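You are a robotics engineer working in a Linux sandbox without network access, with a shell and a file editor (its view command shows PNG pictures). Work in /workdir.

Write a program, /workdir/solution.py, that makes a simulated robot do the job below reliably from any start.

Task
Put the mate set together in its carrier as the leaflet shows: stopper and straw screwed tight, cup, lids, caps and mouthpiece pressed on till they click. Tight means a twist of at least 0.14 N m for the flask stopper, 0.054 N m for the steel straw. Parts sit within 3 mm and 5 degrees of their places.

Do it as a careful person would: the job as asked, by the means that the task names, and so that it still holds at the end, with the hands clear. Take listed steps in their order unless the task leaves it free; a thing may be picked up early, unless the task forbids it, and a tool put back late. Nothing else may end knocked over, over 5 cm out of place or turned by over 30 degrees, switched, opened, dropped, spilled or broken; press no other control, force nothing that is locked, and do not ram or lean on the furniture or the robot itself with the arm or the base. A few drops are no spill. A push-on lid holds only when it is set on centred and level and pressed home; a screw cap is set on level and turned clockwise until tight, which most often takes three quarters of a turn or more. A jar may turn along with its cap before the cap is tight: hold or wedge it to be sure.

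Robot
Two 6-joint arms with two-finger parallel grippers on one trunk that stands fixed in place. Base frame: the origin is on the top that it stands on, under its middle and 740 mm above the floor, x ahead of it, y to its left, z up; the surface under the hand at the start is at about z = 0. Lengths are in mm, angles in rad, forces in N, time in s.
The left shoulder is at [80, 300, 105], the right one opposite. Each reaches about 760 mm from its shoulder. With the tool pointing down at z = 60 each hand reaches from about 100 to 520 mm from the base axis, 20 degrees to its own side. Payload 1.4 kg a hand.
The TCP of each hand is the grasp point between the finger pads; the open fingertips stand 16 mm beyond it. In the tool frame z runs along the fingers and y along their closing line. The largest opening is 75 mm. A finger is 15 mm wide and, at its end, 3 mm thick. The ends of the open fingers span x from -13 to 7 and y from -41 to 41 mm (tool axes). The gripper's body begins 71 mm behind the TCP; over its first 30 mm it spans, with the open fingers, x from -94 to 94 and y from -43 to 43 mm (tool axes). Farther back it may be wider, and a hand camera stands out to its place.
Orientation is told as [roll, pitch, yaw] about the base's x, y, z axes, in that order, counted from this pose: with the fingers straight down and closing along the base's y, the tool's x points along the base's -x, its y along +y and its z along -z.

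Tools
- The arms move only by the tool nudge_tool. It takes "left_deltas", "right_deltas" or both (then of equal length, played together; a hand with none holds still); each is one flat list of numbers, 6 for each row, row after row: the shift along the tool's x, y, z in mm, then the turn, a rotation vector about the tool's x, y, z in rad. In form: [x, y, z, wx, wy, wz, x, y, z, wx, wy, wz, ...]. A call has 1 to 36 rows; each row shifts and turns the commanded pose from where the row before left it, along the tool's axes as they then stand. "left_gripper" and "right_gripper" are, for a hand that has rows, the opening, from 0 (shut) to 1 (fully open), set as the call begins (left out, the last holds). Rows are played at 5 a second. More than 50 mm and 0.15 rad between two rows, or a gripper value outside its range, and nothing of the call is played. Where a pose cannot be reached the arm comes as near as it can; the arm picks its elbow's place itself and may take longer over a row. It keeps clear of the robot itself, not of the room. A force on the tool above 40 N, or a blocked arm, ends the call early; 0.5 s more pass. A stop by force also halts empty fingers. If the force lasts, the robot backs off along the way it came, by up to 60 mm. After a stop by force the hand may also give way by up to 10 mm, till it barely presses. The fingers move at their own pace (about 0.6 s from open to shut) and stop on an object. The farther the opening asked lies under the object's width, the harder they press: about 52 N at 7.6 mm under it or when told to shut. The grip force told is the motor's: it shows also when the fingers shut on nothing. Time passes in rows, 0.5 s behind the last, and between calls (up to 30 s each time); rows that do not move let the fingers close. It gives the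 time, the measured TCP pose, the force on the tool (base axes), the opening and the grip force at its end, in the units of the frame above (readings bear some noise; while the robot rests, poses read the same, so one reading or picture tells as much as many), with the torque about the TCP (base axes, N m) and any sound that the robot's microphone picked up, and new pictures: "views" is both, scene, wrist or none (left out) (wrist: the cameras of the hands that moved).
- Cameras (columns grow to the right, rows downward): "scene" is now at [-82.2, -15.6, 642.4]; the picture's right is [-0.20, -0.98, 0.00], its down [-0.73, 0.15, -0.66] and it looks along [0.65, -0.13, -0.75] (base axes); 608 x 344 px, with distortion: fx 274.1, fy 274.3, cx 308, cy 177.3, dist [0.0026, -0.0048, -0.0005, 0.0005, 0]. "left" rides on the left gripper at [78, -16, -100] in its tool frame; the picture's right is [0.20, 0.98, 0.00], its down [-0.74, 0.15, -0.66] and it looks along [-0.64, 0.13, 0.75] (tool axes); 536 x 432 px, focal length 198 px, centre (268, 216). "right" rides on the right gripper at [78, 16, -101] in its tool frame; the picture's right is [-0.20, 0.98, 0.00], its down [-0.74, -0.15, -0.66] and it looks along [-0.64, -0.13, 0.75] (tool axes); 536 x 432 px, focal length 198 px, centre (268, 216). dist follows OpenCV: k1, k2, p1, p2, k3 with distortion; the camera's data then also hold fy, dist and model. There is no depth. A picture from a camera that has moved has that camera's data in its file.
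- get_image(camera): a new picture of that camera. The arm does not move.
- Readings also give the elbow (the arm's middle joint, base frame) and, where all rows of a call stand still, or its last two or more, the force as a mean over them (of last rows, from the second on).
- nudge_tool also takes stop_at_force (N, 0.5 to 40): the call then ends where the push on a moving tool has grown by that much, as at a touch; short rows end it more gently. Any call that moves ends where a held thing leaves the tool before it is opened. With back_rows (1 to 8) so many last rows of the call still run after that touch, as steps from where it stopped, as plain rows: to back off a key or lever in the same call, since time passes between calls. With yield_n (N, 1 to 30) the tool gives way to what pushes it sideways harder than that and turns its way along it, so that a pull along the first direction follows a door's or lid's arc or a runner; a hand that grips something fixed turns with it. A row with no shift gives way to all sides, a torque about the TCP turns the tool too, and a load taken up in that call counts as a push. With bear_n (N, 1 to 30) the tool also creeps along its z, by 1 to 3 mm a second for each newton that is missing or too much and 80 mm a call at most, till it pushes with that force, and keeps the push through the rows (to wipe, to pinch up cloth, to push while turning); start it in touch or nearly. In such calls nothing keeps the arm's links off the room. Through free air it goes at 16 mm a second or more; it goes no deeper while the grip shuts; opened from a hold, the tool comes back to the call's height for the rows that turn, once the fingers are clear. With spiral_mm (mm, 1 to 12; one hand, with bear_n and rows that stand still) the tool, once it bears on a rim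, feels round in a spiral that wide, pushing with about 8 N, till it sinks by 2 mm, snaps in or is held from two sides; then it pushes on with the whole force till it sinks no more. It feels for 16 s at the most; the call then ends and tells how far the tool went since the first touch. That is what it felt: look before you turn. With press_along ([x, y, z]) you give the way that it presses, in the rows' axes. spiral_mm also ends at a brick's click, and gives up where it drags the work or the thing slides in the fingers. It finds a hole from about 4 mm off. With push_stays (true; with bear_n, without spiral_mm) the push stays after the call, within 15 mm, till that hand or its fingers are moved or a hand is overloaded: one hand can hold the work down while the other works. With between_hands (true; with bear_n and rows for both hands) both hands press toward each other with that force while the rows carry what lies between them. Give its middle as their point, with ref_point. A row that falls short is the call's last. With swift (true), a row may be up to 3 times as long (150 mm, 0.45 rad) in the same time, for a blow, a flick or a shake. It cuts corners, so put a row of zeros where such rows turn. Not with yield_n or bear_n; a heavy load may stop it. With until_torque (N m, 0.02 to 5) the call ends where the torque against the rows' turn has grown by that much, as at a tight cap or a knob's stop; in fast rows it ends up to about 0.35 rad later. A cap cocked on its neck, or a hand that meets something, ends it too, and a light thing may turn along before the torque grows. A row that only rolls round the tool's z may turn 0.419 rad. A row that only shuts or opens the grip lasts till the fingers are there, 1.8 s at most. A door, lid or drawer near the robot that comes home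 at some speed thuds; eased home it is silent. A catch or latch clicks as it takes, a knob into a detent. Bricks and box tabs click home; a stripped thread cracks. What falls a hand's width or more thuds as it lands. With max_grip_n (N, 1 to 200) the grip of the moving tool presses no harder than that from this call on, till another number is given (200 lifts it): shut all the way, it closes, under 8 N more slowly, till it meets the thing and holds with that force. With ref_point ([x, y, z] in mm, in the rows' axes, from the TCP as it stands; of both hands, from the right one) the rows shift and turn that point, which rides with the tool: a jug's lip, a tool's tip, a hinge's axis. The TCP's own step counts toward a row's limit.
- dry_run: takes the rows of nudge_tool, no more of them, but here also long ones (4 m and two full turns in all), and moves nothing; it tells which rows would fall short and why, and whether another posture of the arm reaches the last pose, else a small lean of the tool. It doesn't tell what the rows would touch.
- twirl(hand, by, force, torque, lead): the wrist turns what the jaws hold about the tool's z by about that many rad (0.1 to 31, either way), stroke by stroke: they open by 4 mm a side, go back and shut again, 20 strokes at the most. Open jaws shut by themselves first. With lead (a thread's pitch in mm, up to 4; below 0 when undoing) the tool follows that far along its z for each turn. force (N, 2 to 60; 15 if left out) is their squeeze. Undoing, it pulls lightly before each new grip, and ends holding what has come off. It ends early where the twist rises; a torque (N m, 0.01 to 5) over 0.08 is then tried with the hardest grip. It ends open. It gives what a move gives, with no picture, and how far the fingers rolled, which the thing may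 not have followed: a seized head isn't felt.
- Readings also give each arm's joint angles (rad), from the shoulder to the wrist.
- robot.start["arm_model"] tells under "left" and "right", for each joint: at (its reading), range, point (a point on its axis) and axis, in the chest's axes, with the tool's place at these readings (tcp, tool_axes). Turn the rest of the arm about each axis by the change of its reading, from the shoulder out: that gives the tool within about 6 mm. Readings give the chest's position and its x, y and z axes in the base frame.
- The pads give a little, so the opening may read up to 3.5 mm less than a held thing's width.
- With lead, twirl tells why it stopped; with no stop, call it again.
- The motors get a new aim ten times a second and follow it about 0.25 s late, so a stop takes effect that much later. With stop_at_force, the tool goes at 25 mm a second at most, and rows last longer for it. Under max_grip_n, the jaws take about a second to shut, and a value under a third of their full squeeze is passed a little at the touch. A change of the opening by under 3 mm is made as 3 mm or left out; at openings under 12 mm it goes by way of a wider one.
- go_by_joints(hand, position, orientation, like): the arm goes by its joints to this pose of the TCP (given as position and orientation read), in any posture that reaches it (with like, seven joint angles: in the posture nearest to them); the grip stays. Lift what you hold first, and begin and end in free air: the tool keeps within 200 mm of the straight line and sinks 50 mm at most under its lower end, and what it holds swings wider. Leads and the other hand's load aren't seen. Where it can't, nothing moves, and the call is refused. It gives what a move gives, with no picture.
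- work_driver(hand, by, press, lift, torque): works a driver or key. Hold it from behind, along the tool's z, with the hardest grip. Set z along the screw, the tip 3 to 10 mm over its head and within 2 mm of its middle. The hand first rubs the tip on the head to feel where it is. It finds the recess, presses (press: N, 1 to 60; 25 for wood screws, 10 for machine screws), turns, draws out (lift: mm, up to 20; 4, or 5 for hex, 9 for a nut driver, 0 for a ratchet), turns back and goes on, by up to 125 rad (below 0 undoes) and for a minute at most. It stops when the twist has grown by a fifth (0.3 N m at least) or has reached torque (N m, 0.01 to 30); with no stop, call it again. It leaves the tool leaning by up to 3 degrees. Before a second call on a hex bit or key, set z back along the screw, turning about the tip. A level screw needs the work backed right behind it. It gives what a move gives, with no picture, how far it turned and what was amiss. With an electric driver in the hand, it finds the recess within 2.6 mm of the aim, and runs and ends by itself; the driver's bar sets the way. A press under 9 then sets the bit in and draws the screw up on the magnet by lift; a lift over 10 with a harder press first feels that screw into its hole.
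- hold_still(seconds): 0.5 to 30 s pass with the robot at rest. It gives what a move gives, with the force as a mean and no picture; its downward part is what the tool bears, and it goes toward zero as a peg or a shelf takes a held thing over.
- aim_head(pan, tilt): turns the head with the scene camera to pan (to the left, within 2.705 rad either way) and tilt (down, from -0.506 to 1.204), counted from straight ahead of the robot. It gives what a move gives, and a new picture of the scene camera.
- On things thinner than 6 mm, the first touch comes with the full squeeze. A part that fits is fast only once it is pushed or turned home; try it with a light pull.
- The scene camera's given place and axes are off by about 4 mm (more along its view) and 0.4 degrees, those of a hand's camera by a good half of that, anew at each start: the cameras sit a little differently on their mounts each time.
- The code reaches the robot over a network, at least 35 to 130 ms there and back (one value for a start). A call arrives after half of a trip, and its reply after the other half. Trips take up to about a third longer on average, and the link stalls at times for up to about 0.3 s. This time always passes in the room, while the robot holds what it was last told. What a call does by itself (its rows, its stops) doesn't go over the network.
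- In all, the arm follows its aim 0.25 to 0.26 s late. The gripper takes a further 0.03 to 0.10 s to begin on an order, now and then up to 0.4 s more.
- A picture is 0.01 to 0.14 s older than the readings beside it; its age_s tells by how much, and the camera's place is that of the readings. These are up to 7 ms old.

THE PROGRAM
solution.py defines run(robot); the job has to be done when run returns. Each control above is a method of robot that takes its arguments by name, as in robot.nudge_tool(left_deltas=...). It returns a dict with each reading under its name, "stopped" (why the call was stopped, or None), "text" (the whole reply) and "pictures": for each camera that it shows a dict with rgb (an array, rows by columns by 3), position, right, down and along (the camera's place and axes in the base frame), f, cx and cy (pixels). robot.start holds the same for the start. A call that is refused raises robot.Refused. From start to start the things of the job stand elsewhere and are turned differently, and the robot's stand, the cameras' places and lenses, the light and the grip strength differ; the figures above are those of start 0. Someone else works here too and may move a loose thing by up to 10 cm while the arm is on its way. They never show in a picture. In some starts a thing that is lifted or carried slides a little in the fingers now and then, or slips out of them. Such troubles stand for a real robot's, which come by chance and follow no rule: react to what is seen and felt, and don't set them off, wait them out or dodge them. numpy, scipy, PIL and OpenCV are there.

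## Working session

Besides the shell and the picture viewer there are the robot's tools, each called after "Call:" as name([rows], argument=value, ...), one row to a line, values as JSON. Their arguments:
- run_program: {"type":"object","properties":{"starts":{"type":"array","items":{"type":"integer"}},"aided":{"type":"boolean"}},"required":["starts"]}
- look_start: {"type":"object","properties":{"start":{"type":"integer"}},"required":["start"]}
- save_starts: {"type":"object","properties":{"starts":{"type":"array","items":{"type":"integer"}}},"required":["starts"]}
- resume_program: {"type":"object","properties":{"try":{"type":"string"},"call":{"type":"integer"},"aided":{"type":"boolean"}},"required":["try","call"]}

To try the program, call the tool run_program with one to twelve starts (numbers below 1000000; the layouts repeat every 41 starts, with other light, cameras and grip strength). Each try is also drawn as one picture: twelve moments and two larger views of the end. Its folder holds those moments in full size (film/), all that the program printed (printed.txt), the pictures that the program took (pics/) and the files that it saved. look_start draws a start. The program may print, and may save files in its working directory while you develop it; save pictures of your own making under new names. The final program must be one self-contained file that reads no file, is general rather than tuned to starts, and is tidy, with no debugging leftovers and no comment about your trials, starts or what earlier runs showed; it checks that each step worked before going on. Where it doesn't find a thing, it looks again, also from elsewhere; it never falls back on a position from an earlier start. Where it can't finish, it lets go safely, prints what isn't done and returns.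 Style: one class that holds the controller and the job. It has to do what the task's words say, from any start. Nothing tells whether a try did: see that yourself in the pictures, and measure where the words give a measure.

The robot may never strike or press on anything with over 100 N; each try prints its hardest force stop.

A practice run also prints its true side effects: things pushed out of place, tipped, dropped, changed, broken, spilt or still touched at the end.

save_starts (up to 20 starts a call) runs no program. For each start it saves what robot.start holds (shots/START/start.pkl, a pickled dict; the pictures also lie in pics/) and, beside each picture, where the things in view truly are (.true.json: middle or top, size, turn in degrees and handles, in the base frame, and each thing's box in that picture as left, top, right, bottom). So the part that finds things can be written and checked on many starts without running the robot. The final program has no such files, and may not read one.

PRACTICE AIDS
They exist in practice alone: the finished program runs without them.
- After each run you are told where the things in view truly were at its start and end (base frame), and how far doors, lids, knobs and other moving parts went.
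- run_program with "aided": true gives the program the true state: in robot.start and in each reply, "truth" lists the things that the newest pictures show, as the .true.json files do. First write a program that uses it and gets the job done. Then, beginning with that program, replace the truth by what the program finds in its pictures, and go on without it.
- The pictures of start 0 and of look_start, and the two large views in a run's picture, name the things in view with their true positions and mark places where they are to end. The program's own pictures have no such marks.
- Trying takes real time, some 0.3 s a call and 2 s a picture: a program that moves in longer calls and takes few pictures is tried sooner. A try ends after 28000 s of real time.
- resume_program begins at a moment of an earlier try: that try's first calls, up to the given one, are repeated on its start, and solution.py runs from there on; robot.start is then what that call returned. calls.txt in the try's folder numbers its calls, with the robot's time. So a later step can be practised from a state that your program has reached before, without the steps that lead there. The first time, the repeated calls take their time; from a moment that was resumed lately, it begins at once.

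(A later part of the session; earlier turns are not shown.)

```bash
cd /workdir && cat src/10_geometry.py src/20_shapes.py src/22_parts.py
```

```text
"""Puts the mate set together in its carrier, in the order of the leaflet.

One Kalman filter holds the errors of both arms, of the three cameras and the places of all things.  It is fed by
fitting the known shapes of the things to the edges in the pictures.  Hand poses are (x, y, z, yaw, tilt) in the
corrected base frame; lengths are in mm and angles in rad.
"""
import copy
import re
from types import SimpleNamespace

import cv2
import numpy as np
from scipy.linalg import block_diag
from scipy.spatial import ConvexHull
from scipy.spatial.transform import Rotation

DEG = np.pi / 180
UP = np.array([0.0, 0.0, 1.0])
CIRCLE = np.array([[np.cos(angle), np.sin(angle), 0] for angle in np.arange(12) * np.pi / 6])


# ---------------------------------------------------------------------------------------------------------- geometry

def unit(v):
    return v / (np.linalg.norm(v, axis=-1, keepdims=True) + 1e-12)


def spin(axis, angle):
    """Rotation matrices about the x (0), y (1) or z (2) axis."""
    i, j = (axis + 1) % 3, (axis + 2) % 3
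    m = np.zeros(np.shape(angle) + (3, 3))
    m[..., axis, axis] = 1
    m[..., i, i] = m[..., j, j] = np.cos(angle)
    m[..., j, i] = np.sin(angle)
    m[..., i, j] = -m[..., j, i]
    return m


def frame(position=(0, 0, 0), axes=None):
    """4 x 4 frames from positions and rotation matrices."""
    position = np.asarray(position, float)
    t = np.zeros(position.shape[:-1] + (4, 4))
    t[..., :3, :3] = np.eye(3) if axes is None else axes
    t[..., :3, 3] = position
    t[..., 3, 3] = 1
    return t


def standing(x, y, yaw=0.0):
    return frame([x, y, 0], spin(2, yaw))


def displaced(step):
    """The frames of shifts followed by rotation vectors."""
    return frame(step[..., :3], Rotation.from_rotvec(step[..., 3:]).as_matrix())


def rotation_vector(axes):
    return Rotation.from_matrix(axes).as_rotvec()


def to_world(t, points):
    return np.asarray(points, float) @ t[:3, :3].T + t[:3, 3]


def to_local(t, points):
    return (np.asarray(points, float) - t[:3, 3]) @ t[:3, :3]


def heading(t):
    return np.arctan2(t[1, 0], t[0, 0])


def bearing_of(place):
    return float(np.arctan2(place[1], place[0]))


def wrapped(angle, period=2 * np.pi):
    return (angle + period / 2) % period - period / 2


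def squared_up(axes):
    u, _, v = np.linalg.svd(axes)
    return u @ v


def corners(low, high):
    return np.array([[x, y, z] for x in (low[0], high[0]) for y in (low[1], high[1]) for z in (low[2], high[2])], float)


# --------------------------------------------------------------------------------------------------------- the robot

HANDS = {"left": 1, "right": -1}
OTHER = {"left": "right", "right": "left"}
FINGERS_DOWN = np.diag([-1.0, 1.0, -1.0])
UPPER_ARM, FOREARM, CRANK = 264.0, np.hypot(245, 60), np.arctan2(60, 245)
WRIST_LINK, TOOL_OFFSET = 74.0, np.array([44.0, 0.0, 166.3])
JOINT_LOW = np.array([-2.0, -1.536, 0.35, -1.536, -1.536, -2.059])
JOINT_HIGH = np.array([2.0, 2.059, 3.054, 1.536, 1.536, 2.059])
STIFFNESS = np.array([80, 80, 80, 10, 10, 10]) * 1000.0
BACKLASH = np.array([0.008, 0.02, 0.02, 0.018, 0.012, 0.01])
WIDEST = 75.0
MOUNTS = {hand: frame([78, -16 * side, -100.5], squared_up(np.array(
    [[0.202 * side, 0.979, 0], [-0.739, 0.152 * side, -0.657], [-0.643, 0.133 * side, 0.754]]).T))
    for hand, side in HANDS.items()}


def arm_base(hand):
    return np.array([60.0, 299.9 * HANDS[hand], 105.0])


def sided(hand, poses):
    """Poses that are given for the left hand, for either hand."""
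    return poses * [1, HANDS[hand], 1, HANDS[hand], 1]


def tool_frame(pose):
    """Tool frames of poses (x, y, z, yaw, tilt); the tilt swings the fingers from straight down toward the yaw."""
    pose = np.asarray(pose, float)
    return frame(pose[..., :3], spin(2, pose[..., 3]) @ spin(1, -pose[..., 4]) @ FINGERS_DOWN)


def pose_of(t):
    yaw = np.arctan2(-t[0, 1], t[1, 1])
    along = t[0, 2] * np.cos(yaw) + t[1, 2] * np.sin(yaw)
    return np.r_[t[:3, 3], yaw, np.arctan2(along, -t[2, 2])]


def link_frames(hand, q):
    """Frames of the upper arm, the forearm, the wrist and the tool at the joint angles q."""
    swing = spin(2, q[..., 0])
    pitch = np.cumsum(q[..., 1:4], axis=-1)
    upper, fore, wrist = (swing @ spin(1, pitch[..., k]) for k in range(3))
    shoulder = arm_base(hand) + 20 * swing[..., 0]
    elbow = shoulder + UPPER_ARM * upper[..., 2]
    knuckle = elbow + fore @ [-60, 0, 245] + WRIST_LINK * wrist[..., 2]
    tool = wrist @ spin(0, q[..., 4]) @ spin(2, q[..., 5])
    return frame(shoulder, upper), frame(elbow, fore), frame(knuckle, wrist), frame(knuckle + tool @ TOOL_OFFSET, tool)


def joint_angles(hand, t):
    """Joint angles for tool frames; beyond the arm's reach the elbow comes out stretched past its limit."""
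    knuckle = t[..., :3, 3] - t[..., :3, :3] @ TOOL_OFFSET - arm_base(hand)
    swing = np.arctan2(knuckle[..., 1], knuckle[..., 0])
    m = spin(2, -swing) @ t[..., :3, :3]
    pitch = np.arctan2(m[..., 0, 2], m[..., 2, 2]) % (2 * np.pi)
    out = np.hypot(knuckle[..., 0], knuckle[..., 1]) - 20 - WRIST_LINK * np.sin(pitch)
    up = knuckle[..., 2] - WRIST_LINK * np.cos(pitch)
    bend = np.arccos(np.clip((out ** 2 + up ** 2 - UPPER_ARM ** 2 - FOREARM ** 2) / (2 * UPPER_ARM * FOREARM), -1, 1))
    lift = np.arctan2(out, up) - np.arctan2(FOREARM * np.sin(bend), UPPER_ARM + FOREARM * np.cos(bend))
    return np.stack([swing, lift, bend + CRANK, pitch - lift - bend - CRANK, -np.arcsin(np.clip(m[..., 1, 2], -1, 1)),
                     np.arctan2(m[..., 1, 0], m[..., 1, 1])], -1)


def deflections(hand, q):
    """How far the command must lie from the joint angles q for each newton that the TCP pushes down."""
    heights = link_frames(hand, q[..., None, :] + 1e-4 * np.eye(7, 6))[3][..., 2, 3]
    return (heights[..., 6:] - heights[..., :6]) / 1e-4 / STIFFNESS


def gravity_loads(q):
    """The share of a typical load that each joint bears at the joint angles q."""
    pitch = np.cumsum(q[..., 1:4], axis=-1)
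    wrist, elbow = np.sin(pitch[..., 2]), np.sin(pitch[..., 1] - CRANK)
    none = np.zeros_like(wrist)
    return np.stack([none, 1.6 * np.sin(pitch[..., 0]) + elbow + 0.2 * wrist - 1.5, elbow + 0.2 * wrist - 1,
                     wrist - 0.4, np.tanh(8 * np.sin(q[..., 4])), none], -1)


def chain_of_balls(start, end, radius, count):
    return np.c_[np.linspace(start, end, count), np.full(count, radius)]


ARM_BALLS = (
    chain_of_balls([0, 0, 70], [0, 0, UPPER_ARM], 42, 6),
    np.r_[chain_of_balls([-25, 0, -5], [-60, 0, 0], 44, 2), chain_of_balls([-60, 0, 45], [-60, 0, 245], 36, 7)],
    np.r_[chain_of_balls([-70, 0, 0], [0, 0, 0], 37, 3), chain_of_balls([-25, 0, -40], [0, 0, -40], 34, 2)])
FINGER_BALLS = np.array([
    [6, 1.5, 12, 2.5], [0, 1.5, 14, 2.5], [-8, 1.5, 9, 2.5], [6, 2, 3, 3], [-4, 2, 2, 3], [-16, 2, -1, 3],
    [5, 3, -6, 3.5], [-8, 2.5, -8, 3.5], [-21, 2.5, -10, 3.5], [4, 4, -15, 4.5], [-11, 4, -17, 4.5], [-27, 4, -19, 4.5],
    [3, 6, -25, 6.5], [-13, 6, -27, 6.5], [-32, 6, -29, 6.5], [1, 9, -37, 9], [-18, 9, -39, 9], [-38, 9, -41, 9],
    [-1, 12, -54, 12.5], [-20, 12, -56, 12.5], [-38, 12, -58, 12.5], [-56, 12, -62, 12.5], [2, 17, -69, 9],
    [-70, 17, -70, 10], [-85, 17, -74, 10]], float)
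PALM_BALLS = np.array([[x, y, -78, 14] for x in (-4, -23, -43, -63, -82) for y in (-38, -19, 0, 19, 38)]
                      + [[-44, 0, -108, 33], [-44, 0, -138, 33]], float)
FINGER_BLOCKS = (
    np.array([[9, 0, 13], [0, 0, 17], [-9, 0, 11], [-20, 0, -2], [9, 2, 13], [0, 3, 17], [9, 7.5, -13], [9, 0, -13],
              [-27, 4, -13], [-27, 0, -13]], float),
    np.array([[9, 7.5, -13], [9, 0, -13], [-27, 4, -13], [-27, 0, -13], [10, 24, -54], [10, 3, -56], [10, 24, -72],
              [10, 3, -72], [-68, 0, -72], [-68, 24, -72], [-46, 0, -37]], float))


def hand_blocks(hand, opening):
    """Convex blocks that make up the gripper, in the tool frame."""
    half = opening / 2
    fingers = [(block + [0, half, 0]) * [1, side, 1] for block in FINGER_BLOCKS for side in (1, -1)]
    palm = [corners([-88, -52, -88], [-10, 44, -65]), corners([-40, -24 - half, -77], [8, 36 - half, -64]),
            corners([-92, half - 36, -77], [-40, 24 + half, -64]), corners([-75, -36, -166], [-12, 32, -86])]
    return fingers + [block * [1, -HANDS[hand], 1] for block in palm]


def hand_balls(hand, opening):
    """Balls (x, y, z, radius) that cover the gripper and its camera, in the tool frame."""
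    finger = FINGER_BALLS + [0, opening / 2, 0, 0]
    lens = MOUNTS[hand][:3, 3] - 10 * MOUNTS[hand][:3, 2]
    return np.r_[finger, finger * [1, -1, 1, 1], PALM_BALLS, chain_of_balls([-10, 0, -132], lens, 9, 6), [np.r_[lens, 22]]]


def prism(x, y, top, radius=0.0, length=0.0, width=0.0, yaw=0.0, foot=-1000.0):
    """An upright obstacle whose plan is a rectangle of these half sides, grown by the radius."""
    return [x, y, np.cos(yaw), np.sin(yaw), length, width, radius, foot, top]


def prism_gaps(centres, radii, girths, prisms, enough):
    """Gaps, up to enough, between balls and the nearest prism; a girth sweeps a ball round a level circle."""
    points = centres.reshape(-1, 3)
    radii, girths = (np.broadcast_to(v, centres.shape[:-1]).ravel() for v in (radii, girths))
    gaps = np.full(len(points), enough, float)
    prisms = np.reshape(prisms, (-1, 9))
    reach = radii + girths + enough
    low, high = points.T - reach, points.T + reach
    span = np.hypot(prisms[:, 4], prisms[:, 5]) + prisms[:, 6]
    first, last = np.c_[prisms[:, :2] - span[:, None], prisms[:, 7]], np.c_[prisms[:, :2] + span[:, None], prisms[:, 8]]
    for k in np.flatnonzero((first < high.max(1)).all(1) & (last > low.min(1)).all(1)):
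        near = np.flatnonzero((low[2] < last[k, 2]) & (low[1] < last[k, 1]) & (high[1] > first[k, 1])
                              & (low[0] < last[k, 0]) & (high[0] > first[k, 0]))
        if len(near):
            x, y, cos, sin, length, width, rounding, foot, top = prisms[k]
            dx, dy, z = (points[near] - [x, y, 0]).T
            along, across = np.abs(dx * cos + dy * sin) - length, np.abs(dy * cos - dx * sin) - width
            level = np.hypot(np.maximum(along, 0), np.maximum(across, 0)) + np.minimum(np.maximum(along, across), 0)
            level, height = level - rounding - girths[near], np.maximum(z - top, foot - z)
            gap = np.hypot(np.maximum(level, 0), np.maximum(height, 0)) + np.minimum(np.maximum(level, height), 0)
            gaps[near] = np.minimum(gaps[near], gap - radii[near])
    return gaps.reshape(centres.shape[:-1])


BODY_BALLS = np.concatenate([chain_of_balls([0, 0, 10], [0, 0, 60], 56, 2), chain_of_balls([0, 0, 90], [-160, 0, 480], 28, 14)]
                            + [chain_of_balls([60, 300 * side, 20], [70, 300 * side, 125], 50, 4) for side in HANDS.values()])
PLAY = np.array([0.15, 0.15, 0.2, 0.2, 0.2, 0.15]) * DEG
FIXTURES = [prism(0, 0, 90, 56), prism(-5, 0, 700, 38)] + [
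    obstacle for side in HANDS.values() for obstacle in (prism(60, 300 * side, 160, 58), prism(60, 300 * side, 20, 0, 38, 102))]

# -------------------------------------------------------------------------------------------------------- the things

STUFFS = ("any", "steel", "mirror", "white", "black", "red", "green", "yellow", "blue", "olive", "brass", "teak", "pine", "edge", "speck")


def edge_samples(points, tangents, normals, inward, stuffs, marked):
    """Rows of point, tangent, normal and way into each of the two faces, their stuffs, and whether the crease shows."""
    columns = [points, tangents, normals[0], inward[0], normals[1], inward[1], [STUFFS.index(s) for s in stuffs], [marked]]
    return np.concatenate([np.broadcast_to(c, (len(points), np.shape(c)[-1])) for c in columns], 1)


def ring_samples(before, at, after, stuffs, centre=(0, 0, 0)):
    """Samples of the circle at a corner (radius, height) of an outline that has the material on its left."""
    angle = np.linspace(0, 2 * np.pi, int(14 + 0.9 * at[0]), endpoint=False) + at[1]
    out = np.c_[np.cos(angle), np.sin(angle), 0 * angle]
    first, second = unit(np.subtract(at, before)), unit(np.subtract(after, at))
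    return edge_samples(centre + at[0] * out + at[1] * UP, np.cross(UP, out),
                        [way[1] * out - way[0] * UP for way in (first, second)],
                        [way[0] * out + way[1] * UP for way in (-first, second)],
                        stuffs, first @ second < 0.3 or stuffs[0] != stuffs[1])


def block_samples(points, stuff, pitch):
    """Samples of the edges of the convex hull of the points."""
    hull = ConvexHull(points)
    samples = []
    for face, (triangle, neighbours) in enumerate(zip(hull.simplices, hull.neighbors)):
        for k, other in enumerate(neighbours):
            normals = hull.equations[[face, other], :3]
            if other > face and normals[0] @ normals[1] < 0.98:
                a, b = points[np.delete(triangle, k)]
                count = int(np.linalg.norm(b - a) / pitch) + 1
                inward = unit(normals * (normals[0] @ normals[1]) - normals[::-1])
                samples.append(edge_samples(a + (b - a) * (np.arange(count)[:, None] + 0.5) / count, unit(b - a), normals,
                                            inward, (stuff, stuff), normals[0] @ normals[1] < 0.3))
    return np.concatenate(samples)


def border_samples(path, normal, stuffs, pitch):
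    """Samples of a path on a face with this normal that has the first stuff on its left, the second on its right."""
    samples = []
    for a, b in zip(np.array(path[:-1], float), np.array(path[1:], float)):
        count, left = int(np.linalg.norm(b - a) / pitch), unit(np.cross(normal, b - a))
        points = a + (b - a) * (np.arange(count)[:, None] + 1) / (count + 1)
        samples.append(edge_samples(points, unit(b - a), [normal, normal], [left, -left], stuffs, True))
    return np.concatenate(samples)


def patch_samples(t, length, width, stuffs, pitch):
    """Samples of a rectangle of these half sides in the plane of the frame t, with the first stuff inside."""
    path = to_world(t, [[x * length, y * width, 0] for x, y in ((1, 1), (-1, 1), (-1, -1), (1, -1), (1, 1))])
    return border_samples(path, t[:3, 2], stuffs, pitch)


def planes_of(points):
    return np.unique(ConvexHull(points).equations.round(6), axis=0)


def shape(outline=(), blocks=(), stuff="any", marks=(), pitch=9.0, prisms=None, probe=None):
    """A thing made of a turned part, outlined by rows (radius, height, stuff from there on), and of convex blocks."""
    profile = np.array([row[:2] for row in outline], float).reshape(-1, 2)
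    samples = list(marks) + [ring_samples(a[:2], b[:2], c[:2], (a[2], b[2]))
                             for a, b, c in zip(outline, outline[1:], outline[2:]) if b[2] != "any" or c[0] > 0]
    solids = [planes_of(block) for block in blocks]
    for block in blocks:
        rows = block_samples(block, stuff, pitch)
        for planes in solids:
            for face in (6, 12):
                probes = rows[:, :3] + 0.3 * rows[:, face:face + 3] + rows[:, face + 3:face + 6]
                rows = rows[(probes @ planes[:, :3].T + planes[:, 3]).max(1) > 0]
        samples.append(rows)
    edges = np.concatenate(samples)
    radius, height = np.hypot(edges[:, 0], edges[:, 1]).max(), edges[:, 2].max()
    return SimpleNamespace(profile=profile, stuffs=[row[2] for row in outline[:-1]], blocks=blocks, solids=solids, edges=edges,
                           radius=radius, height=height, probe=probe, prisms=prisms or [prism(0, 0, height, radius)])


def plate(planes, outline):
    """The corners of an upright plate at these x, with an outline of rows (half width, height)."""
    return np.array([[x, side * y, z] for x in planes for side in (1, -1) for y, z in outline], float)


def tin(colour, radius, height, label, bore):
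    return shape([(0, 0, "steel"), (radius, 0, "steel"), (radius, 5.5, colour), (radius, label[0], "white"),
                  (radius, label[1], colour), (radius, height - 6, "steel"), (radius, height - 1.2, "steel"),
                  (radius - 1, height - 0.2, "steel"), (bore + 0.7, height - 0.2, "steel"), (bore, height - 1.2, "mirror"),
                  (bore, height - 20, "any"), (0, height - 20)], probe=(colour, (0, 0, 22), (0.7 * radius,) * 2, radius))


def lid(colour, radius, shoulder, spout):
    return shape([(0, 0, colour), (radius - 3.5, 0, colour), (radius - 3.5, 6, colour), (radius, 6, colour), (radius, 16.1, colour),
                  (shoulder, 28.1, colour), (spout, 28.1, colour), (spout, 39.2, colour), (spout - 1, 40.2, colour),
                  (spout - 2.1, 40.2, "any"), (spout - 2.1, 25, "any"), (0, 25)], probe=(colour, (0, 0, 16), (radius,) * 2, 0))


def cap(colour, radius):
    return shape([(0, 0, colour), (radius, 0, colour), (radius, 15.3, colour), (radius - 1.5, 16.8, colour), (0, 16.8)],
                 probe=(colour, (0, 0, 9), (radius,) * 2, 0))


def open_fingers(side):
    """The outline of the open fingers as their own camera sees it."""
    lines = [([[-4.3, -36.6, 12.9], [-28.3, -37.5, -14.1], [-43.3, -38.1, -33.1]], -1),
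             ([[7.7, -39.8, 9.9], [7.7, -43.9, -13.1], [8.7, -57.2, -48.1]], 1),
             ([[-4.3, 36.7, 12.9], [-28.3, 37.7, -14.1], [-43.3, 38.7, -33.1]], 1),
             ([[7.7, 40.1, 9.9], [7.7, 44.2, -13.1], [8.7, 57.8, -48.1]], -1)]
    marks = []
    for line, way in lines:
        line, inward = np.multiply(line, [1, -side, 1]), [0, -side * way, 0]
        marks += [edge_samples(np.linspace(a, b, 12)[1:-1], unit(b - a), [[1, 0, 0], [-1, 0, 0]], [inward] * 2, ["steel"] * 2, False)
                  for a, b in zip(line, line[1:])]
    return shape(marks=marks)


DECK, SLOT = 36.1, 146.5
POCKETS = {"flask": (-124.8, 30.1), "yerba tin": (-46.4, 28.0), "sugar tin": (24.1, 23.1), "mate cup": (92.6, 25.7)}
YAWS = {"carrier": (0, np.pi), "holder": (0, np.pi), "leaflet": (-2.1, -1.0)}
SHEET = frame([0, -94.5, 1], spin(0, 63.2 * DEG))
SHAPES = {
    "carrier": shape(
        blocks=[corners([-171, -47.8, 0], [171, 47.8, DECK])]
        + [plate((171 * end, 182 * end), [(47.8, 0), (47.8, 59), (36, 73)]) for end in (1, -1)],
        marks=[ring_samples((r + 1, DECK), (r, DECK), (r, 0), ("teak", "any"), (x, 0, 0)) for x, r in POCKETS.values()]
        + [patch_samples(frame([SLOT, 0, DECK]), 5.4, 12.4, ("any", "teak"), 3.5)],
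        stuff="teak", pitch=11, probe=("teak", (0, 0, 25), (190, 55), 0),
        prisms=[prism(0, 0, DECK, 0, 182, 48), prism(176.5, 0, 74, 0, 5.5, 48), prism(-176.5, 0, 74, 0, 5.5, 48)]),
    "leaflet": shape(
        blocks=[to_world(SHEET, corners([-210, 0, -2], [210, 295, 0]))], stuff="white", pitch=30, probe=("teak", (101, -73, 44), (95, 24), 0),
        marks=[patch_samples(SHEET @ frame([101, 48, 0]), 92, 24, ("teak", "white"), 9)],
        prisms=[prism(0, 0.25 * z, z + 30, 0, 210, 97 - 0.25 * z) for z in range(0, 260, 30)]),
    "holder": shape(
        blocks=[corners([-29.8, -74.4, 0], [29.8, 74.4, 29.6])], stuff="pine", probe=("pine", (0, 0, 18), (34, 80), 0),
        marks=[patch_samples(frame([0, 49.8, 29.6]), 5.8, 12.8, ("black", "pine"), 3)], prisms=[prism(0, 0, 30, 0, 30, 75)]),
    "flask": shape(
        [(0, 0, "steel"), (28.8, 0, "steel"), (28.8, 13.9, "red"), (28.8, 149.6, "steel"), (28.8, 155.8, "steel"),
         (22.4, 155.8, "steel"), (22.4, 182.8, "steel"), (20.4, 184.7, "steel"), (17, 184.7, "mirror"), (17, 150, "any"), (0, 150)],
        probe=("red", (0, 0, 70), (28, 28), 29)),
    "yerba tin": tin("green", 27, 99.5, (44, 76), 24),
    "sugar tin": tin("yellow", 22, 77.6, (34.6, 58.5), 19.6),
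    "mate cup": shape(
        [(0, 0, "olive"), (23.7, 0, "olive"), (23.8, 24, "olive"), (26.9, 36, "olive"), (28.3, 48, "olive"), (28.2, 60, "olive"),
         (26.2, 75.4, "steel"), (26.5, 85.4, "steel"), (24.5, 87.4, "steel"), (21.3, 87.4, "mirror"), (21.3, 30, "any"), (0, 30)],
        probe=("olive", (0, 0, 40), (26, 26), 27)),
    "green lid": lid("green", 26.9, 14.6, 9.45),
    "yellow lid": lid("yellow", 22, 12.1, 6.95),
    "stopper": shape(
        [(0, 0, "black"), (15.3, 0, "black"), (15.3, 13, "black"), (18.7, 13, "black"), (18.7, 26.5, "black"), (17.5, 30, "black"),
         (7.9, 30, "red"), (7.9, 30.6, "red"), (0, 30.6)], probe=("red", (0, 0, 30), (8, 8), 0)),
    "green cap": cap("green", 13.35),
    "yellow cap": cap("yellow", 11),
    "steel cup": shape([(0, 0, "black"), (29, 0, "black"), (29, 3.8, "steel"), (29, 48.2, "steel"), (26, 52.6, "mirror"), (0, 52.6)],
                       probe=("edge", (0, 0, 51), (27.5, 27.5), 0)),
    "filter": shape(
        [(0, 38, "steel"), (6.95, 38, "steel"), (6.95, 50.8, "steel"), (6.1, 51.6, "steel"), (4.05, 51.6, "black"), (4.05, 42, "any"), (0, 42)],
        blocks=[np.r_[plate((-3.2, 3.2), [(7.7, 0), (11.3, 4.9), (11.3, 29.5), (6, 38)]),
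                      plate((-4.2, 4.2), [(7.2, 1), (10.3, 5.2), (10.3, 29.2), (5.5, 37)])]],
        stuff="steel", pitch=4, probe=("speck", (0, 0, 51), (5, 5), 0)),
    "straw": shape(
        [(0, 0, "steel"), (3.95, 0, "steel"), (3.95, 65.3, "brass"), (7.2, 68.8, "brass"), (7.2, 86.9, "brass"), (3.95, 89.9, "steel"),
         (3.95, 111.7, "brass"), (5.9, 111.7, "brass"), (5.9, 114.8, "brass"), (3.95, 114.8, "steel"), (3.95, 126.5, "steel"),
         (3, 127.5, "steel"), (0, 127.5)], probe=("brass", (0, 0, 78), (7, 7), 7)),
    "mouthpiece": shape([(0, 0, "blue"), (6.75, 0, "blue"), (6.75, 16.1, "blue"), (5, 24, "steel"), (0, 24)],
                        probe=("blue", (0, 0, 12), (7, 7), 0)),
    **{hand: open_fingers(side) for hand, side in HANDS.items()}}
STORED = {"straw": frame([0, 0, 8]), "mouthpiece": frame([0, -50, 30])}
ALIKE = (("carrier",), ("flask",), ("leaflet",), ("holder",), ("mate cup",), ("yerba tin", "green lid", "green cap"),
         ("sugar tin", "yellow lid", "yellow cap"), ("stopper",), ("steel cup",), ("filter",), ("mouthpiece",))
LANDMARKS = [name for group in ALIKE[:-3] for name in group]
SURE, FOUND, SEEN, GONE = 0.72, 0.6, 0.3, 0.22
TOUR = np.array([[330, 200, 250, -0.6, 0.5], [330, 90, 250, -1.3, 0.55], [380, 260, 250, 0.35, 0.62], [290, 480, 250, 0.55, 0.5]])
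PARK = np.array([180, 670, 310, 1.25, 0.85])
TABLE = np.array([[x, y, 20] for x in range(130, 680, 60) for y in range(-690, 700, 60)], float)


def contours(form, eye):
    """The edge samples of a shape that face an eye, given in the shape's frame, with its turned part's silhouette."""
    samples = [form.edges]
    out = unit(eye * [1, 1, 0])
    for (r0, z0), (r1, z1), stuff in zip(form.profile, form.profile[1:], form.stuffs):
        cosine = (r0 + (eye[2] - z0) * (r1 - r0) / max(z1 - z0, 1e-6)) / max(np.hypot(*eye[:2]), 1e-6)
        count = int((z1 - z0) / (2.2 + form.height / 40) + 0.5)
        if count > 0 and abs(cosine) < 0.97:
            for side in (1, -1):
                radial = cosine * out + side * np.sqrt(1 - cosine ** 2) * np.cross(UP, out)
                line = (r1 - r0) * radial + (z1 - z0) * UP
                normal = unit((z1 - z0) * radial - (r1 - r0) * UP)
                points = r0 * radial + z0 * UP + line * (np.arange(count)[:, None] + 0.5) / count
                samples.append(edge_samples(points, unit(line), [normal + 0.2 * unit(eye - points), normal - 0.2 * unit(eye - points)],
                                            [-normal, -normal], (stuff, stuff), False))
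    samples = np.concatenate(samples)
    sight = unit(eye - samples[:, :3])
    facing = np.c_[np.sum(samples[:, 6:9] * sight, 1), np.sum(samples[:, 12:15] * sight, 1)] > 0.02
    samples[:, 18:20] *= facing
    return samples[(facing[:, 0] != facing[:, 1]) | (facing.all(1) & (samples[:, 20] > 0))]


def behind_planes(planes, eye, points):
    """Whether the lines from the eye to the points pass through a convex block."""
    start = planes[:, :3] @ eye + planes[:, 3]
    rate = (points - eye) @ planes[:, :3].T + 1e-9
    share = -start / rate
    return np.where(rate < 0, share, 0).max(1).clip(0) < np.where(rate > 0, share, 1).min(1).clip(None, 1)


def behind_shape(form, eye, points):
    """Whether a shape hides the points from the eye; all in the shape's frame."""
    hidden = np.zeros(len(points), bool)
    for planes in form.solids:
        hidden |= behind_planes(planes, eye, points)
    if len(form.profile):
        (r0, z0), (r1, z1) = form.profile[:-1].T, form.profile[1:].T
        rise = np.where(z1 == z0, 1e-3, z1 - z0)
        ray = (points - eye)[:, :, None]
        radius, growth = r0 + (eye[2] - z0) * (r1 - r0) / rise, ray[:, 2] * (r1 - r0) / rise
        a = ray[:, 0] ** 2 + ray[:, 1] ** 2 - growth ** 2 + 1e-9
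        b = ray[:, 0] * eye[0] + ray[:, 1] * eye[1] - radius * growth
        root = b ** 2 - a * (eye[0] ** 2 + eye[1] ** 2 - radius ** 2)
        for sign in (1, -1):
            share = (sign * np.sqrt(np.abs(root)) - b) / a
            part = (eye[2] + share * ray[:, 2] - z0) / rise
            hidden |= ((root > 0) & (share > 0) & (share < 1) & (part >= 0) & (part <= 1)).any(1)
    return hidden


def part(base, height, depth, grip, squeeze, tilt, fit="loose", rest=0.0, twist=0.0, pitch=0.0, x=0.0, weight=0.0):
    """A part sits on its base at the height, after entering by the depth; unfastened, it rests higher.

    It is pinched at (height, width), best with the hand at this tilt.  A screwed one is tight at the twist.
    """
    return SimpleNamespace(base=base, seat=frame([x, 0, height]), depth=depth, grip=grip, squeeze=squeeze, tilt=tilt, fit=fit,
                           rest=rest, twist=twist, pitch=pitch, weight=weight)


def resting_place(base, seat, depth=0.0):
    return SimpleNamespace(base=base, seat=seat, depth=depth, rest=0.0)


def pinching(name, t, yaw, tilt):
    """The poses, at these yaws and tilts, that have the fingertips' pinch point on the axis of a part at the frame t."""
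    poses = np.stack(np.broadcast_arrays(*to_world(t, [0, 0, PARTS[name].grip[0]]), yaw, tilt), -1)
    poses[..., :3] -= PINCH * tool_frame(poses)[..., :3, 2]
    return poses


def pocketed(x, grip, squeeze, tilt, weight):
    return part("carrier", FLOOR, DECK - FLOOR, grip, squeeze, tilt, x=x, weight=weight)


FLOOR = 14.0
PARTS = {
    "sugar tin": pocketed(POCKETS["sugar tin"][0], (60, 44), 30, 0.3, 0.7),
    "yerba tin": pocketed(POCKETS["yerba tin"][0], (77, 54), 30, 0.35, 1.0),
    "flask": pocketed(POCKETS["flask"][0], (127, 57.6), 60, 0.6, 1.8),
    "filter": pocketed(SLOT, (45.5, 13.9), 25, 0.3, 0.0),
    "mate cup": pocketed(POCKETS["mate cup"][0], (49, 56.5), 40, 0.3, 1.0),
    "straw": part("filter", 44.2, 7.4, (75, 14.4), 35, 0.1, "screw", 3.4, 0.054, 1.1),
    "stopper": part("flask", 171.2, 13.5, (23.5, 37.4), 35, 0.5, "screw", 9.0, 0.14, 3.0),
    "yellow lid": part("sugar tin", 71.4, 6.2, (16.3, 44), 45, 0.2, "push", 1.0),
    "green lid": part("yerba tin", 93.3, 6.2, (16.3, 53.8), 45, 0.2, "push", 1.0),
    "steel cup": part("flask", 157.0, 27.7, (34, 58), 40, 0.5, "push", 1.0),
    "mouthpiece": part("straw", 114.8, 12.7, (11, 13.5), 35, 0.4, "push", 9.0),
    "yellow cap": part("yellow lid", 29.0, 11.2, (10.8, 22), 35, 0.2, "push", 1.0),
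    "green cap": part("green lid", 29.0, 11.2, (10.8, 26.7), 35, 0.2, "push", 1.0)}
STEPS = (("sugar tin", "yerba tin", "flask"), ("filter", "mate cup"), ("straw", "stopper"), ("yellow lid", "green lid"),
         ("steel cup",), ("mouthpiece", "yellow cap", "green cap"))
TILTS, SWINGS = np.arange(0, 1.35, 0.1), np.arange(-1.8, 1.81, 0.2)
FIRMEST, PINCH, LIFT = 36.0, 11.0, 40.0
```

```bash
cd /workdir && cat src/25_pictures.py src/30_state.py
```

```text
# ---------------------------------------------------------------------------------------------------------- pictures

GAMMA = 2.2


def ramp(value, start, end):
    return np.clip((value - start) / (end - start), 0, 1)


def stuff_odds(image, field):
    """For each stuff, how well each pixel's colour suits it; the table serves to balance the white."""
    image = image + 6
    light = image.sum(-1)
    pale = image[::3, ::3][light[::3, ::3] > np.median(light)]
    white = np.median(pale / pale.sum(-1, keepdims=True), 0) * np.median(pale.sum(-1)) / [1.05, 1, 0.91]
    hue, depth, value = cv2.split(cv2.cvtColor((image / white).astype(np.float32), cv2.COLOR_RGB2HSV))
    hue = (hue + 30) % 360 - 30

    vivid = ramp(depth + 0.8 * value, 1.02, 1.14)

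    def tint(low, high, soft):
        return ramp(hue, low - soft, low) * ramp(hue, high + soft, high)

    around = cv2.medianBlur((100 * value).clip(0, 255).astype(np.uint8), 15) / 100 + 0.01
    odds = {"edge": field[..., 0] + field[..., 2],
            "speck": cv2.dilate(ramp(value / around, 0.9, 0.55), np.ones((3, 3))),
            "white": ramp(depth, 0.45, 0.3) * ramp(value, 0.35, 0.5),
            "black": ramp(value, 0.55, 0.35) * ramp(depth * value, 0.2, 0.12),
            "red": tint(-5, 16, 4) * ramp(depth, 0.3, 0.5) * ramp(value, 0.2, 0.35),
            "green": tint(70, 130, 16) * ramp(depth, 0.12, 0.28),
            "yellow": tint(30 + 10 * np.minimum(depth, 0.6), 46, 2.5) * vivid * ramp(depth, 0.12, 0.22)
            * ramp(value + ramp(depth, 0.7, 0.9) * ramp(hue, 44, 40) / 4, 0.5, 0.75),
            "blue": tint(188, 210, 10) * ramp(depth, 0.1, 0.25) * ramp(value, 0.1, 0.35),
            "olive": tint(40, 55, 4) * ramp(depth, 0.3, 0.48) * ramp(value, 0.95, 0.75),
            "brass": tint(30, 46, 5) * ramp(depth, 0.35, 0.6),
            "teak": tint(10, 26, 4) * ramp(depth, 0.22, 0.42),
            "pine": tint(28.5, 33, 3) * vivid * ramp(depth, 0.2, 0.35)}
    return {STUFFS.index(stuff): (255.4 * share).astype(np.uint8) for stuff, share in odds.items()}


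def edge_field(image):
    """The products of the picture's gradients, which saturate at a clear edge."""
    dx, dy = (cv2.Sobel(image, cv2.CV_32F, *order, scale=1 / 8) for order in ((1, 0), (0, 1)))
    field = np.dstack([(dx * dx).sum(-1), (dx * dy).sum(-1), (dy * dy).sum(-1)])
    return field / (field[..., :1] + field[..., 2:] + (3 + 0.012 * image.sum(-1, keepdims=True)) ** 2)


def new_view(camera, picture):
    """A picture made ready for fitting; its mount is the camera's told place."""
    image = cv2.GaussianBlur(picture["rgb"].astype(np.float32), (0, 0), 0.6)
    light = cv2.GaussianBlur((picture["rgb"].astype(np.float32) / 255) ** GAMMA, (0, 0), 0.6)
    field = edge_field(image)
    told = frame(picture["position"], squared_up(np.array([picture[key] for key in ("right", "down", "along")]).T))
    return SimpleNamespace(
        camera=camera, mount=told, light=light, odds=stuff_odds(image, field), field=field,
        focal=np.array([picture["f"], picture.get("fy", picture["f"])]), centre=np.array([picture["cx"], picture["cy"]]) - 0.5,
        warp=picture.get("dist"), spread={}, weight=1.0 if camera in HANDS else 0.5, size=np.array(image.shape[1::-1]))


def pixels(view, points):
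    """Where points, given in the camera's frame, show in the picture."""
    flat = points[..., :2] / np.maximum(points[..., 2:], 1)
    if view.warp is not None:
        k1, k2, p1, p2 = view.warp[:4]
        squared = np.minimum(np.sum(flat ** 2, -1, keepdims=True), 3)
        flat = flat * (1 + squared * (k1 + k2 * squared) + 2 * flat @ [[p2], [p1]]) + squared * [p2, p1]
    return flat * view.focal + view.centre


def in_picture(view, points):
    at = pixels(view, points)
    return (points[..., 2] > 25) & (at > 4).all(-1) & (at < view.size - 5).all(-1)


def sampled(image, places):
    flat = places.reshape(-1, places.shape[-2], 2).astype(np.float32)
    values = [cv2.remap(image, flat[k:k + 30000], None, cv2.INTER_LINEAR, borderMode=cv2.BORDER_REPLICATE)
              for k in range(0, len(flat), 30000)]
    return np.concatenate(values).reshape(places.shape[:-1] + image.shape[2:]) / np.float32(255 if image.dtype == np.uint8 else 1)


def traced(view, samples, t):
    """Edge samples of a thing at the frame t in the camera's frame, as they show in the picture.

    Gives their pixels, normals, pixel shifts per shift and turn of the thing, and the stuffs ahead and behind.
    """
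    points = samples[:, :3]
    at = pixels(view, to_world(t, points))
    steps = [np.broadcast_to(axis, points.shape) for axis in np.eye(3)] + [np.cross(axis, points) for axis in np.eye(3)]
    rates = np.stack([(pixels(view, to_world(t, points + 0.001 * step)) - at) / 0.001 for step in steps], -1)
    normal = unit(np.einsum("nij,nj->ni", rates[..., :3], samples[:, 3:6]))[:, ::-1] * [1, -1]
    stuffs = np.zeros((len(points), 2), int)
    for face in (0, 1):
        behind = np.einsum("ni,nij,nj->n", normal, rates[..., :3], samples[:, 9 + 6 * face:12 + 6 * face]) < 0
        rows = np.arange(len(points)), behind.astype(int)
        stuffs[rows] = np.maximum(stuffs[rows], samples[:, 18 + face])
    return SimpleNamespace(at=at, normal=normal, rates=rates, stuffs=stuffs)


def suiting(odds, trace, places, inset):
    """How well the colours on both sides of edges at these places suit the trace, and how much they set them off."""
    suits, sets_off = np.ones(places.shape[:-1], np.float32), np.zeros(places.shape[:-1], np.float32)
    for side, sign in enumerate((1, -1)):
        for stuff in np.unique(trace.stuffs[:, side]):
            if stuff in odds:
                rows = trace.stuffs[:, side] == stuff
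                inside, outside = (sampled(odds[stuff], places[..., rows, :] + way * inset * trace.normal[rows]) for way in (sign, -sign))
                suits[..., rows] *= 0.15 + 0.85 * inside
                sets_off[..., rows] += (inside - outside) * (trace.stuffs[rows, 1 - side] != stuff)
    return suits, sets_off


def blurred(view, trace, blur):
    """The edge field and the odds of the trace's stuffs, spread so that a rough place still scores."""
    blur = 1.35 ** round(np.log(blur) / np.log(1.35))
    if view.spread.get("blur") != blur:
        view.spread = {"blur": blur, "field": cv2.GaussianBlur(view.field, (0, 0), blur) * (1 + blur / 4)}
    for stuff in set(trace.stuffs.ravel()) & set(view.odds) - set(view.spread):
        view.spread[stuff] = cv2.GaussianBlur(view.odds[stuff], (0, 0), 0.6 * blur)
    return view.spread["field"], view.spread


def edge_scores(field, odds, trace, places, inset):
    """How well the picture bears out each edge of a trace at these places."""
    x, y = trace.normal.T
    across = np.c_[x * x - 0.7 * y * y, 3.4 * x * y, y * y - 0.7 * x * x].astype(np.float32)
    suits, sets_off = suiting(odds, trace, places, inset)
    return np.einsum("...ni,ni->...n", sampled(field, places), across) * suits + 0.5 * sets_off


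def rough_step(view, trace, spread, rng):
    """The shift and turn, likely under the covariance spread, that best lays a trace on the picture's edges."""
    values, vectors = np.linalg.eigh(spread)
    root = vectors * np.sqrt(np.maximum(values, 0))
    _, reach, axes = np.linalg.svd(np.einsum("ni,nij->nj", trace.normal, trace.rates) @ root, full_matrices=False)
    root, reach = root @ axes.T, reach / np.sqrt(len(trace.at)) + 1e-6
    blur, weight = max(reach[0] / 4, 1.0), 3 * min(len(trace.at), 40) ** 0.7
    tries = np.r_[np.zeros((1, 6)), 1.3 * rng.normal(size=(int(np.clip(150 * reach[0], 40, 1500)), 6))]
    for _ in range(int(np.log(blur) / np.log(1.35)) + 4):
        places = trace.at + np.einsum("nij,kj->kni", trace.rates, tries @ root.T)
        score = weight * edge_scores(*blurred(view, trace, blur), trace, places, 0.8 + blur).mean(1) - 0.5 * (tries ** 2).sum(1)
        best = tries[np.argsort(-score)[:12]]
        tries = np.r_[best, np.repeat(best, 20, 0) + rng.normal(size=(240, 6)) * np.minimum(0.7 * blur / reach, 0.6)]
        blur = max(blur / 1.35, 0.8)
    return root @ best[0]


def nearest_edges(view, trace, reach):
    """Offsets along the normals to the best edges near a trace, and how far each can be trusted."""
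    offsets = np.arange(-reach - 1, reach + 1.1, 0.5)
    places = trace.at + offsets[:, None, None] * trace.normal
    along = trace.normal[:, ::-1] * [1, -1]
    light = sum(sampled(view.light, places + k * along) for k in (-1, 0, 1)) / 3
    colours = 255 * light ** (1 / GAMMA)
    slope = np.linalg.norm(colours[2:] - colours[:-2], axis=-1)
    clear = slope ** 2 / (slope ** 2 + (3 + 0.012 * colours[1:-1].sum(-1)) ** 2)
    slope = np.linalg.norm(light[2:] - light[:-2], axis=-1) * 255
    suits, sets_off = suiting(view.odds, trace, places[2:-2], 1.5)
    before, peak, after = slope[:-2], slope[1:-1], slope[2:]
    trust = (peak >= before) & (peak > after)
    trust = trust * clear[1:-1] * suits * np.sqrt(peak / (slope.max(0) + 1e-6))
    pick = np.argmax(trust * (1 + sets_off) * np.exp(-0.5 * (offsets[2:-2, None] / reach) ** 2), 0), np.arange(len(trace.at))
    bend = np.minimum(before - 2 * peak + after, -1e-6)[pick]
    return offsets[2:-2][pick[0]] + 0.25 * np.clip((before - after)[pick] / bend, -1, 1), trust[pick]


def behind_balls(centres, radii, eye, points):
    rays, centres = points - eye, centres - eye
    length = np.linalg.norm(rays, axis=1, keepdims=True)
    ahead = (rays / length) @ centres.T
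    nearest = np.clip(ahead, 0, length)
    return (np.sum(centres ** 2, 1) - 2 * nearest * ahead + nearest ** 2 < radii ** 2).any(1)

class Setback(Exception):
    """A step did not work out."""


class MateSetJob:
    """The controller and the job."""

    def __init__(self, robot):
        self.robot = robot
        self.rng = np.random.default_rng(0)
        self.mean, self.cov, self.slots = np.zeros(0), np.zeros((0, 0)), {}
        self.things, self.missed, self.sounds, self.views, self.way_back = {}, set(), set(), [], None
        self.left, self.fastened, self.reason = list(PARTS), set(), None
        self.joints, self.opening, self.aim, self.mounts = {}, {}, {}, {}
        self.lag = {hand: np.zeros(6) for hand in HANDS}
        for hand in HANDS:
            self.add_unknowns((hand, "offset"), np.array([1.3, 1.2, 1.5, 2.0, 1.0, 2.5]) * DEG)
            self.add_unknowns((hand, "sag"), np.array([0, 0.25, 0.5, 0.6, 0.2, 0]) * DEG)
            self.add_unknowns((hand, "play"), PLAY)
            self.add_unknowns((hand, "base"), [7, 7, 7])
            self.add_unknowns((hand, "camera"), [1.7, 1.7, 2.9] + [0.18 * DEG] * 3)
        self.add_unknowns(("scene", "camera"), [4, 4, 7] + [0.45 * DEG] * 3)
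        self.take_reading(robot.start)
        for hand in HANDS:
            self.aim[hand] = self.read_frame(hand)

    # ------------------------------------------------------------------------------------------------- the estimate

    def add_unknowns(self, key, spread):
        """Gives the filter unknowns with mean zero and this spread, in place of earlier ones under the same key."""
        if key not in self.slots:
            self.slots[key] = slice(len(self.mean), len(self.mean) + len(spread))
            self.mean, self.cov = np.pad(self.mean, (0, len(spread))), np.pad(self.cov, (0, len(spread)))
        slot = self.slots[key]
        self.mean[slot] = self.cov[slot, :] = self.cov[:, slot] = 0
        self.loosen(key, spread)

    def loosen(self, key, spread):
        """Adds a spread, or a covariance, to that of some unknowns."""
        slot = self.slots[key]
        self.cov[slot, slot] += spread if np.ndim(spread) == 2 else np.diag(np.square(spread))

    def loosen_stack(self, name):
        """Allows for the part at the bottom of a stack having shifted or leaned in its pocket."""
        while name in PARTS and PARTS[name].base != "carrier":
            name = PARTS[name].base
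        if name in PARTS:
            self.loosen(name, [0.5, 0.5, 0.3] + [0.02 if name == "filter" else 0.008] * 2 + [0])

    def slip_spread(self, name, slip, guided):
        """The covariance of a held part that may have slid between the pads and, unless guided, swung between them."""
        closing = self.where(self.things[name].parent)[:3, 1] @ self.where(name)[:3, :3]
        along, swing = np.outer(closing, closing), 0.025 * (0.3 if guided else min(slip, 9))
        return block_diag((0.3 + slip) ** 2 * (np.eye(3) - 0.9 * along), swing ** 2 * (along + 0.05 * np.eye(3)))

    def unknowns(self, key, state=None):
        return (self.mean if state is None else state)[..., self.slots[key]]

    def put(self, name, t, spread, parent=None):
        """Records that a thing is at the frame t and moves with the parent, a hand or another thing."""
        self.things[name] = SimpleNamespace(parent=parent, local=np.linalg.inv(self.where(parent)) @ t)
        self.add_unknowns(name, spread)
        self.missed.discard(name)

    def where(self, name, state=None):
        """The true frame of a hand or a thing."""
        if name is None:
            return np.eye(4)
        if name in HANDS:
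            q = self.joints[name]
            t = link_frames(name, q + self.joint_errors(name, q, state))[3]
            t[..., :3, 3] += self.unknowns((name, "base"), state)
            return t
        thing = self.things[name]
        return self.where(thing.parent, state) @ thing.local @ displaced(self.unknowns(name, state))

    def joint_errors(self, hand, q, state=None):
        offset, sag, play = (self.unknowns((hand, key), state) for key in ("offset", "sag", "play"))
        return offset + play + sag * gravity_loads(q)

    def true_joints(self, hand, t):
        return joint_angles(hand, frame(-self.unknowns((hand, "base"))) @ t)

    def read_joints(self, hand, t):
        """The joint angles that read when the tool is truly at the frames t."""
        q = self.true_joints(hand, t)
        return q - self.joint_errors(hand, q - self.joint_errors(hand, q))

    def command_for(self, hand, t, push=0.0):
        """The frames to command so that the tool truly comes to the frames t, and pushes down there."""
        q, load = self.read_joints(hand, t), self.held(hand)
        return link_frames(hand, q + self.lag[hand] + (push - (PARTS[load].weight if load else 0)) * deflections(hand, q))[3]

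    def strength(self, hand, t):
        """How hard a hand can push down at the frames t before the command of a joint is out of its range."""
        q = self.read_joints(hand, t)
        rates = deflections(hand, q)
        return np.min((np.where(rates > 0, JOINT_HIGH - q, q - JOINT_LOW) - 0.02) / (np.abs(rates) + 1e-9), -1)

    def family(self, name):
        """A thing and all that moves with it."""
        return [name] + [member for child, thing in self.things.items() if thing.parent == name for member in self.family(child)]

    def held(self, hand):
        return next((name for name, thing in self.things.items() if thing.parent == hand), None)

    def read_frame(self, hand):
        axes = Rotation.from_euler("xyz", self.reading[hand + "_orientation"]).as_matrix() @ FINGERS_DOWN
        return frame(self.reading[hand + "_position"], axes)

    def take_reading(self, reply):
        """Takes in a reply; the play of a joint is forgotten as the joint moves."""
        self.reading = reply
        self.sounds.update(re.findall("[a-z]+", reply.get("heard") or ""))
        for hand in HANDS:
            q = joint_angles(hand, self.read_frame(hand))
            kept = np.exp(-np.abs(q - self.joints.get(hand, q)).max() / 0.25)
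            slot = self.slots[hand, "play"]
            self.mean[slot] *= kept
            self.cov[slot, :] *= kept
            self.cov[:, slot] *= kept
            self.loosen((hand, "play"), PLAY * np.sqrt(1 - kept ** 2))
            self.joints[hand], self.opening[hand] = q, reply[hand + "_opening"]
        return reply
```

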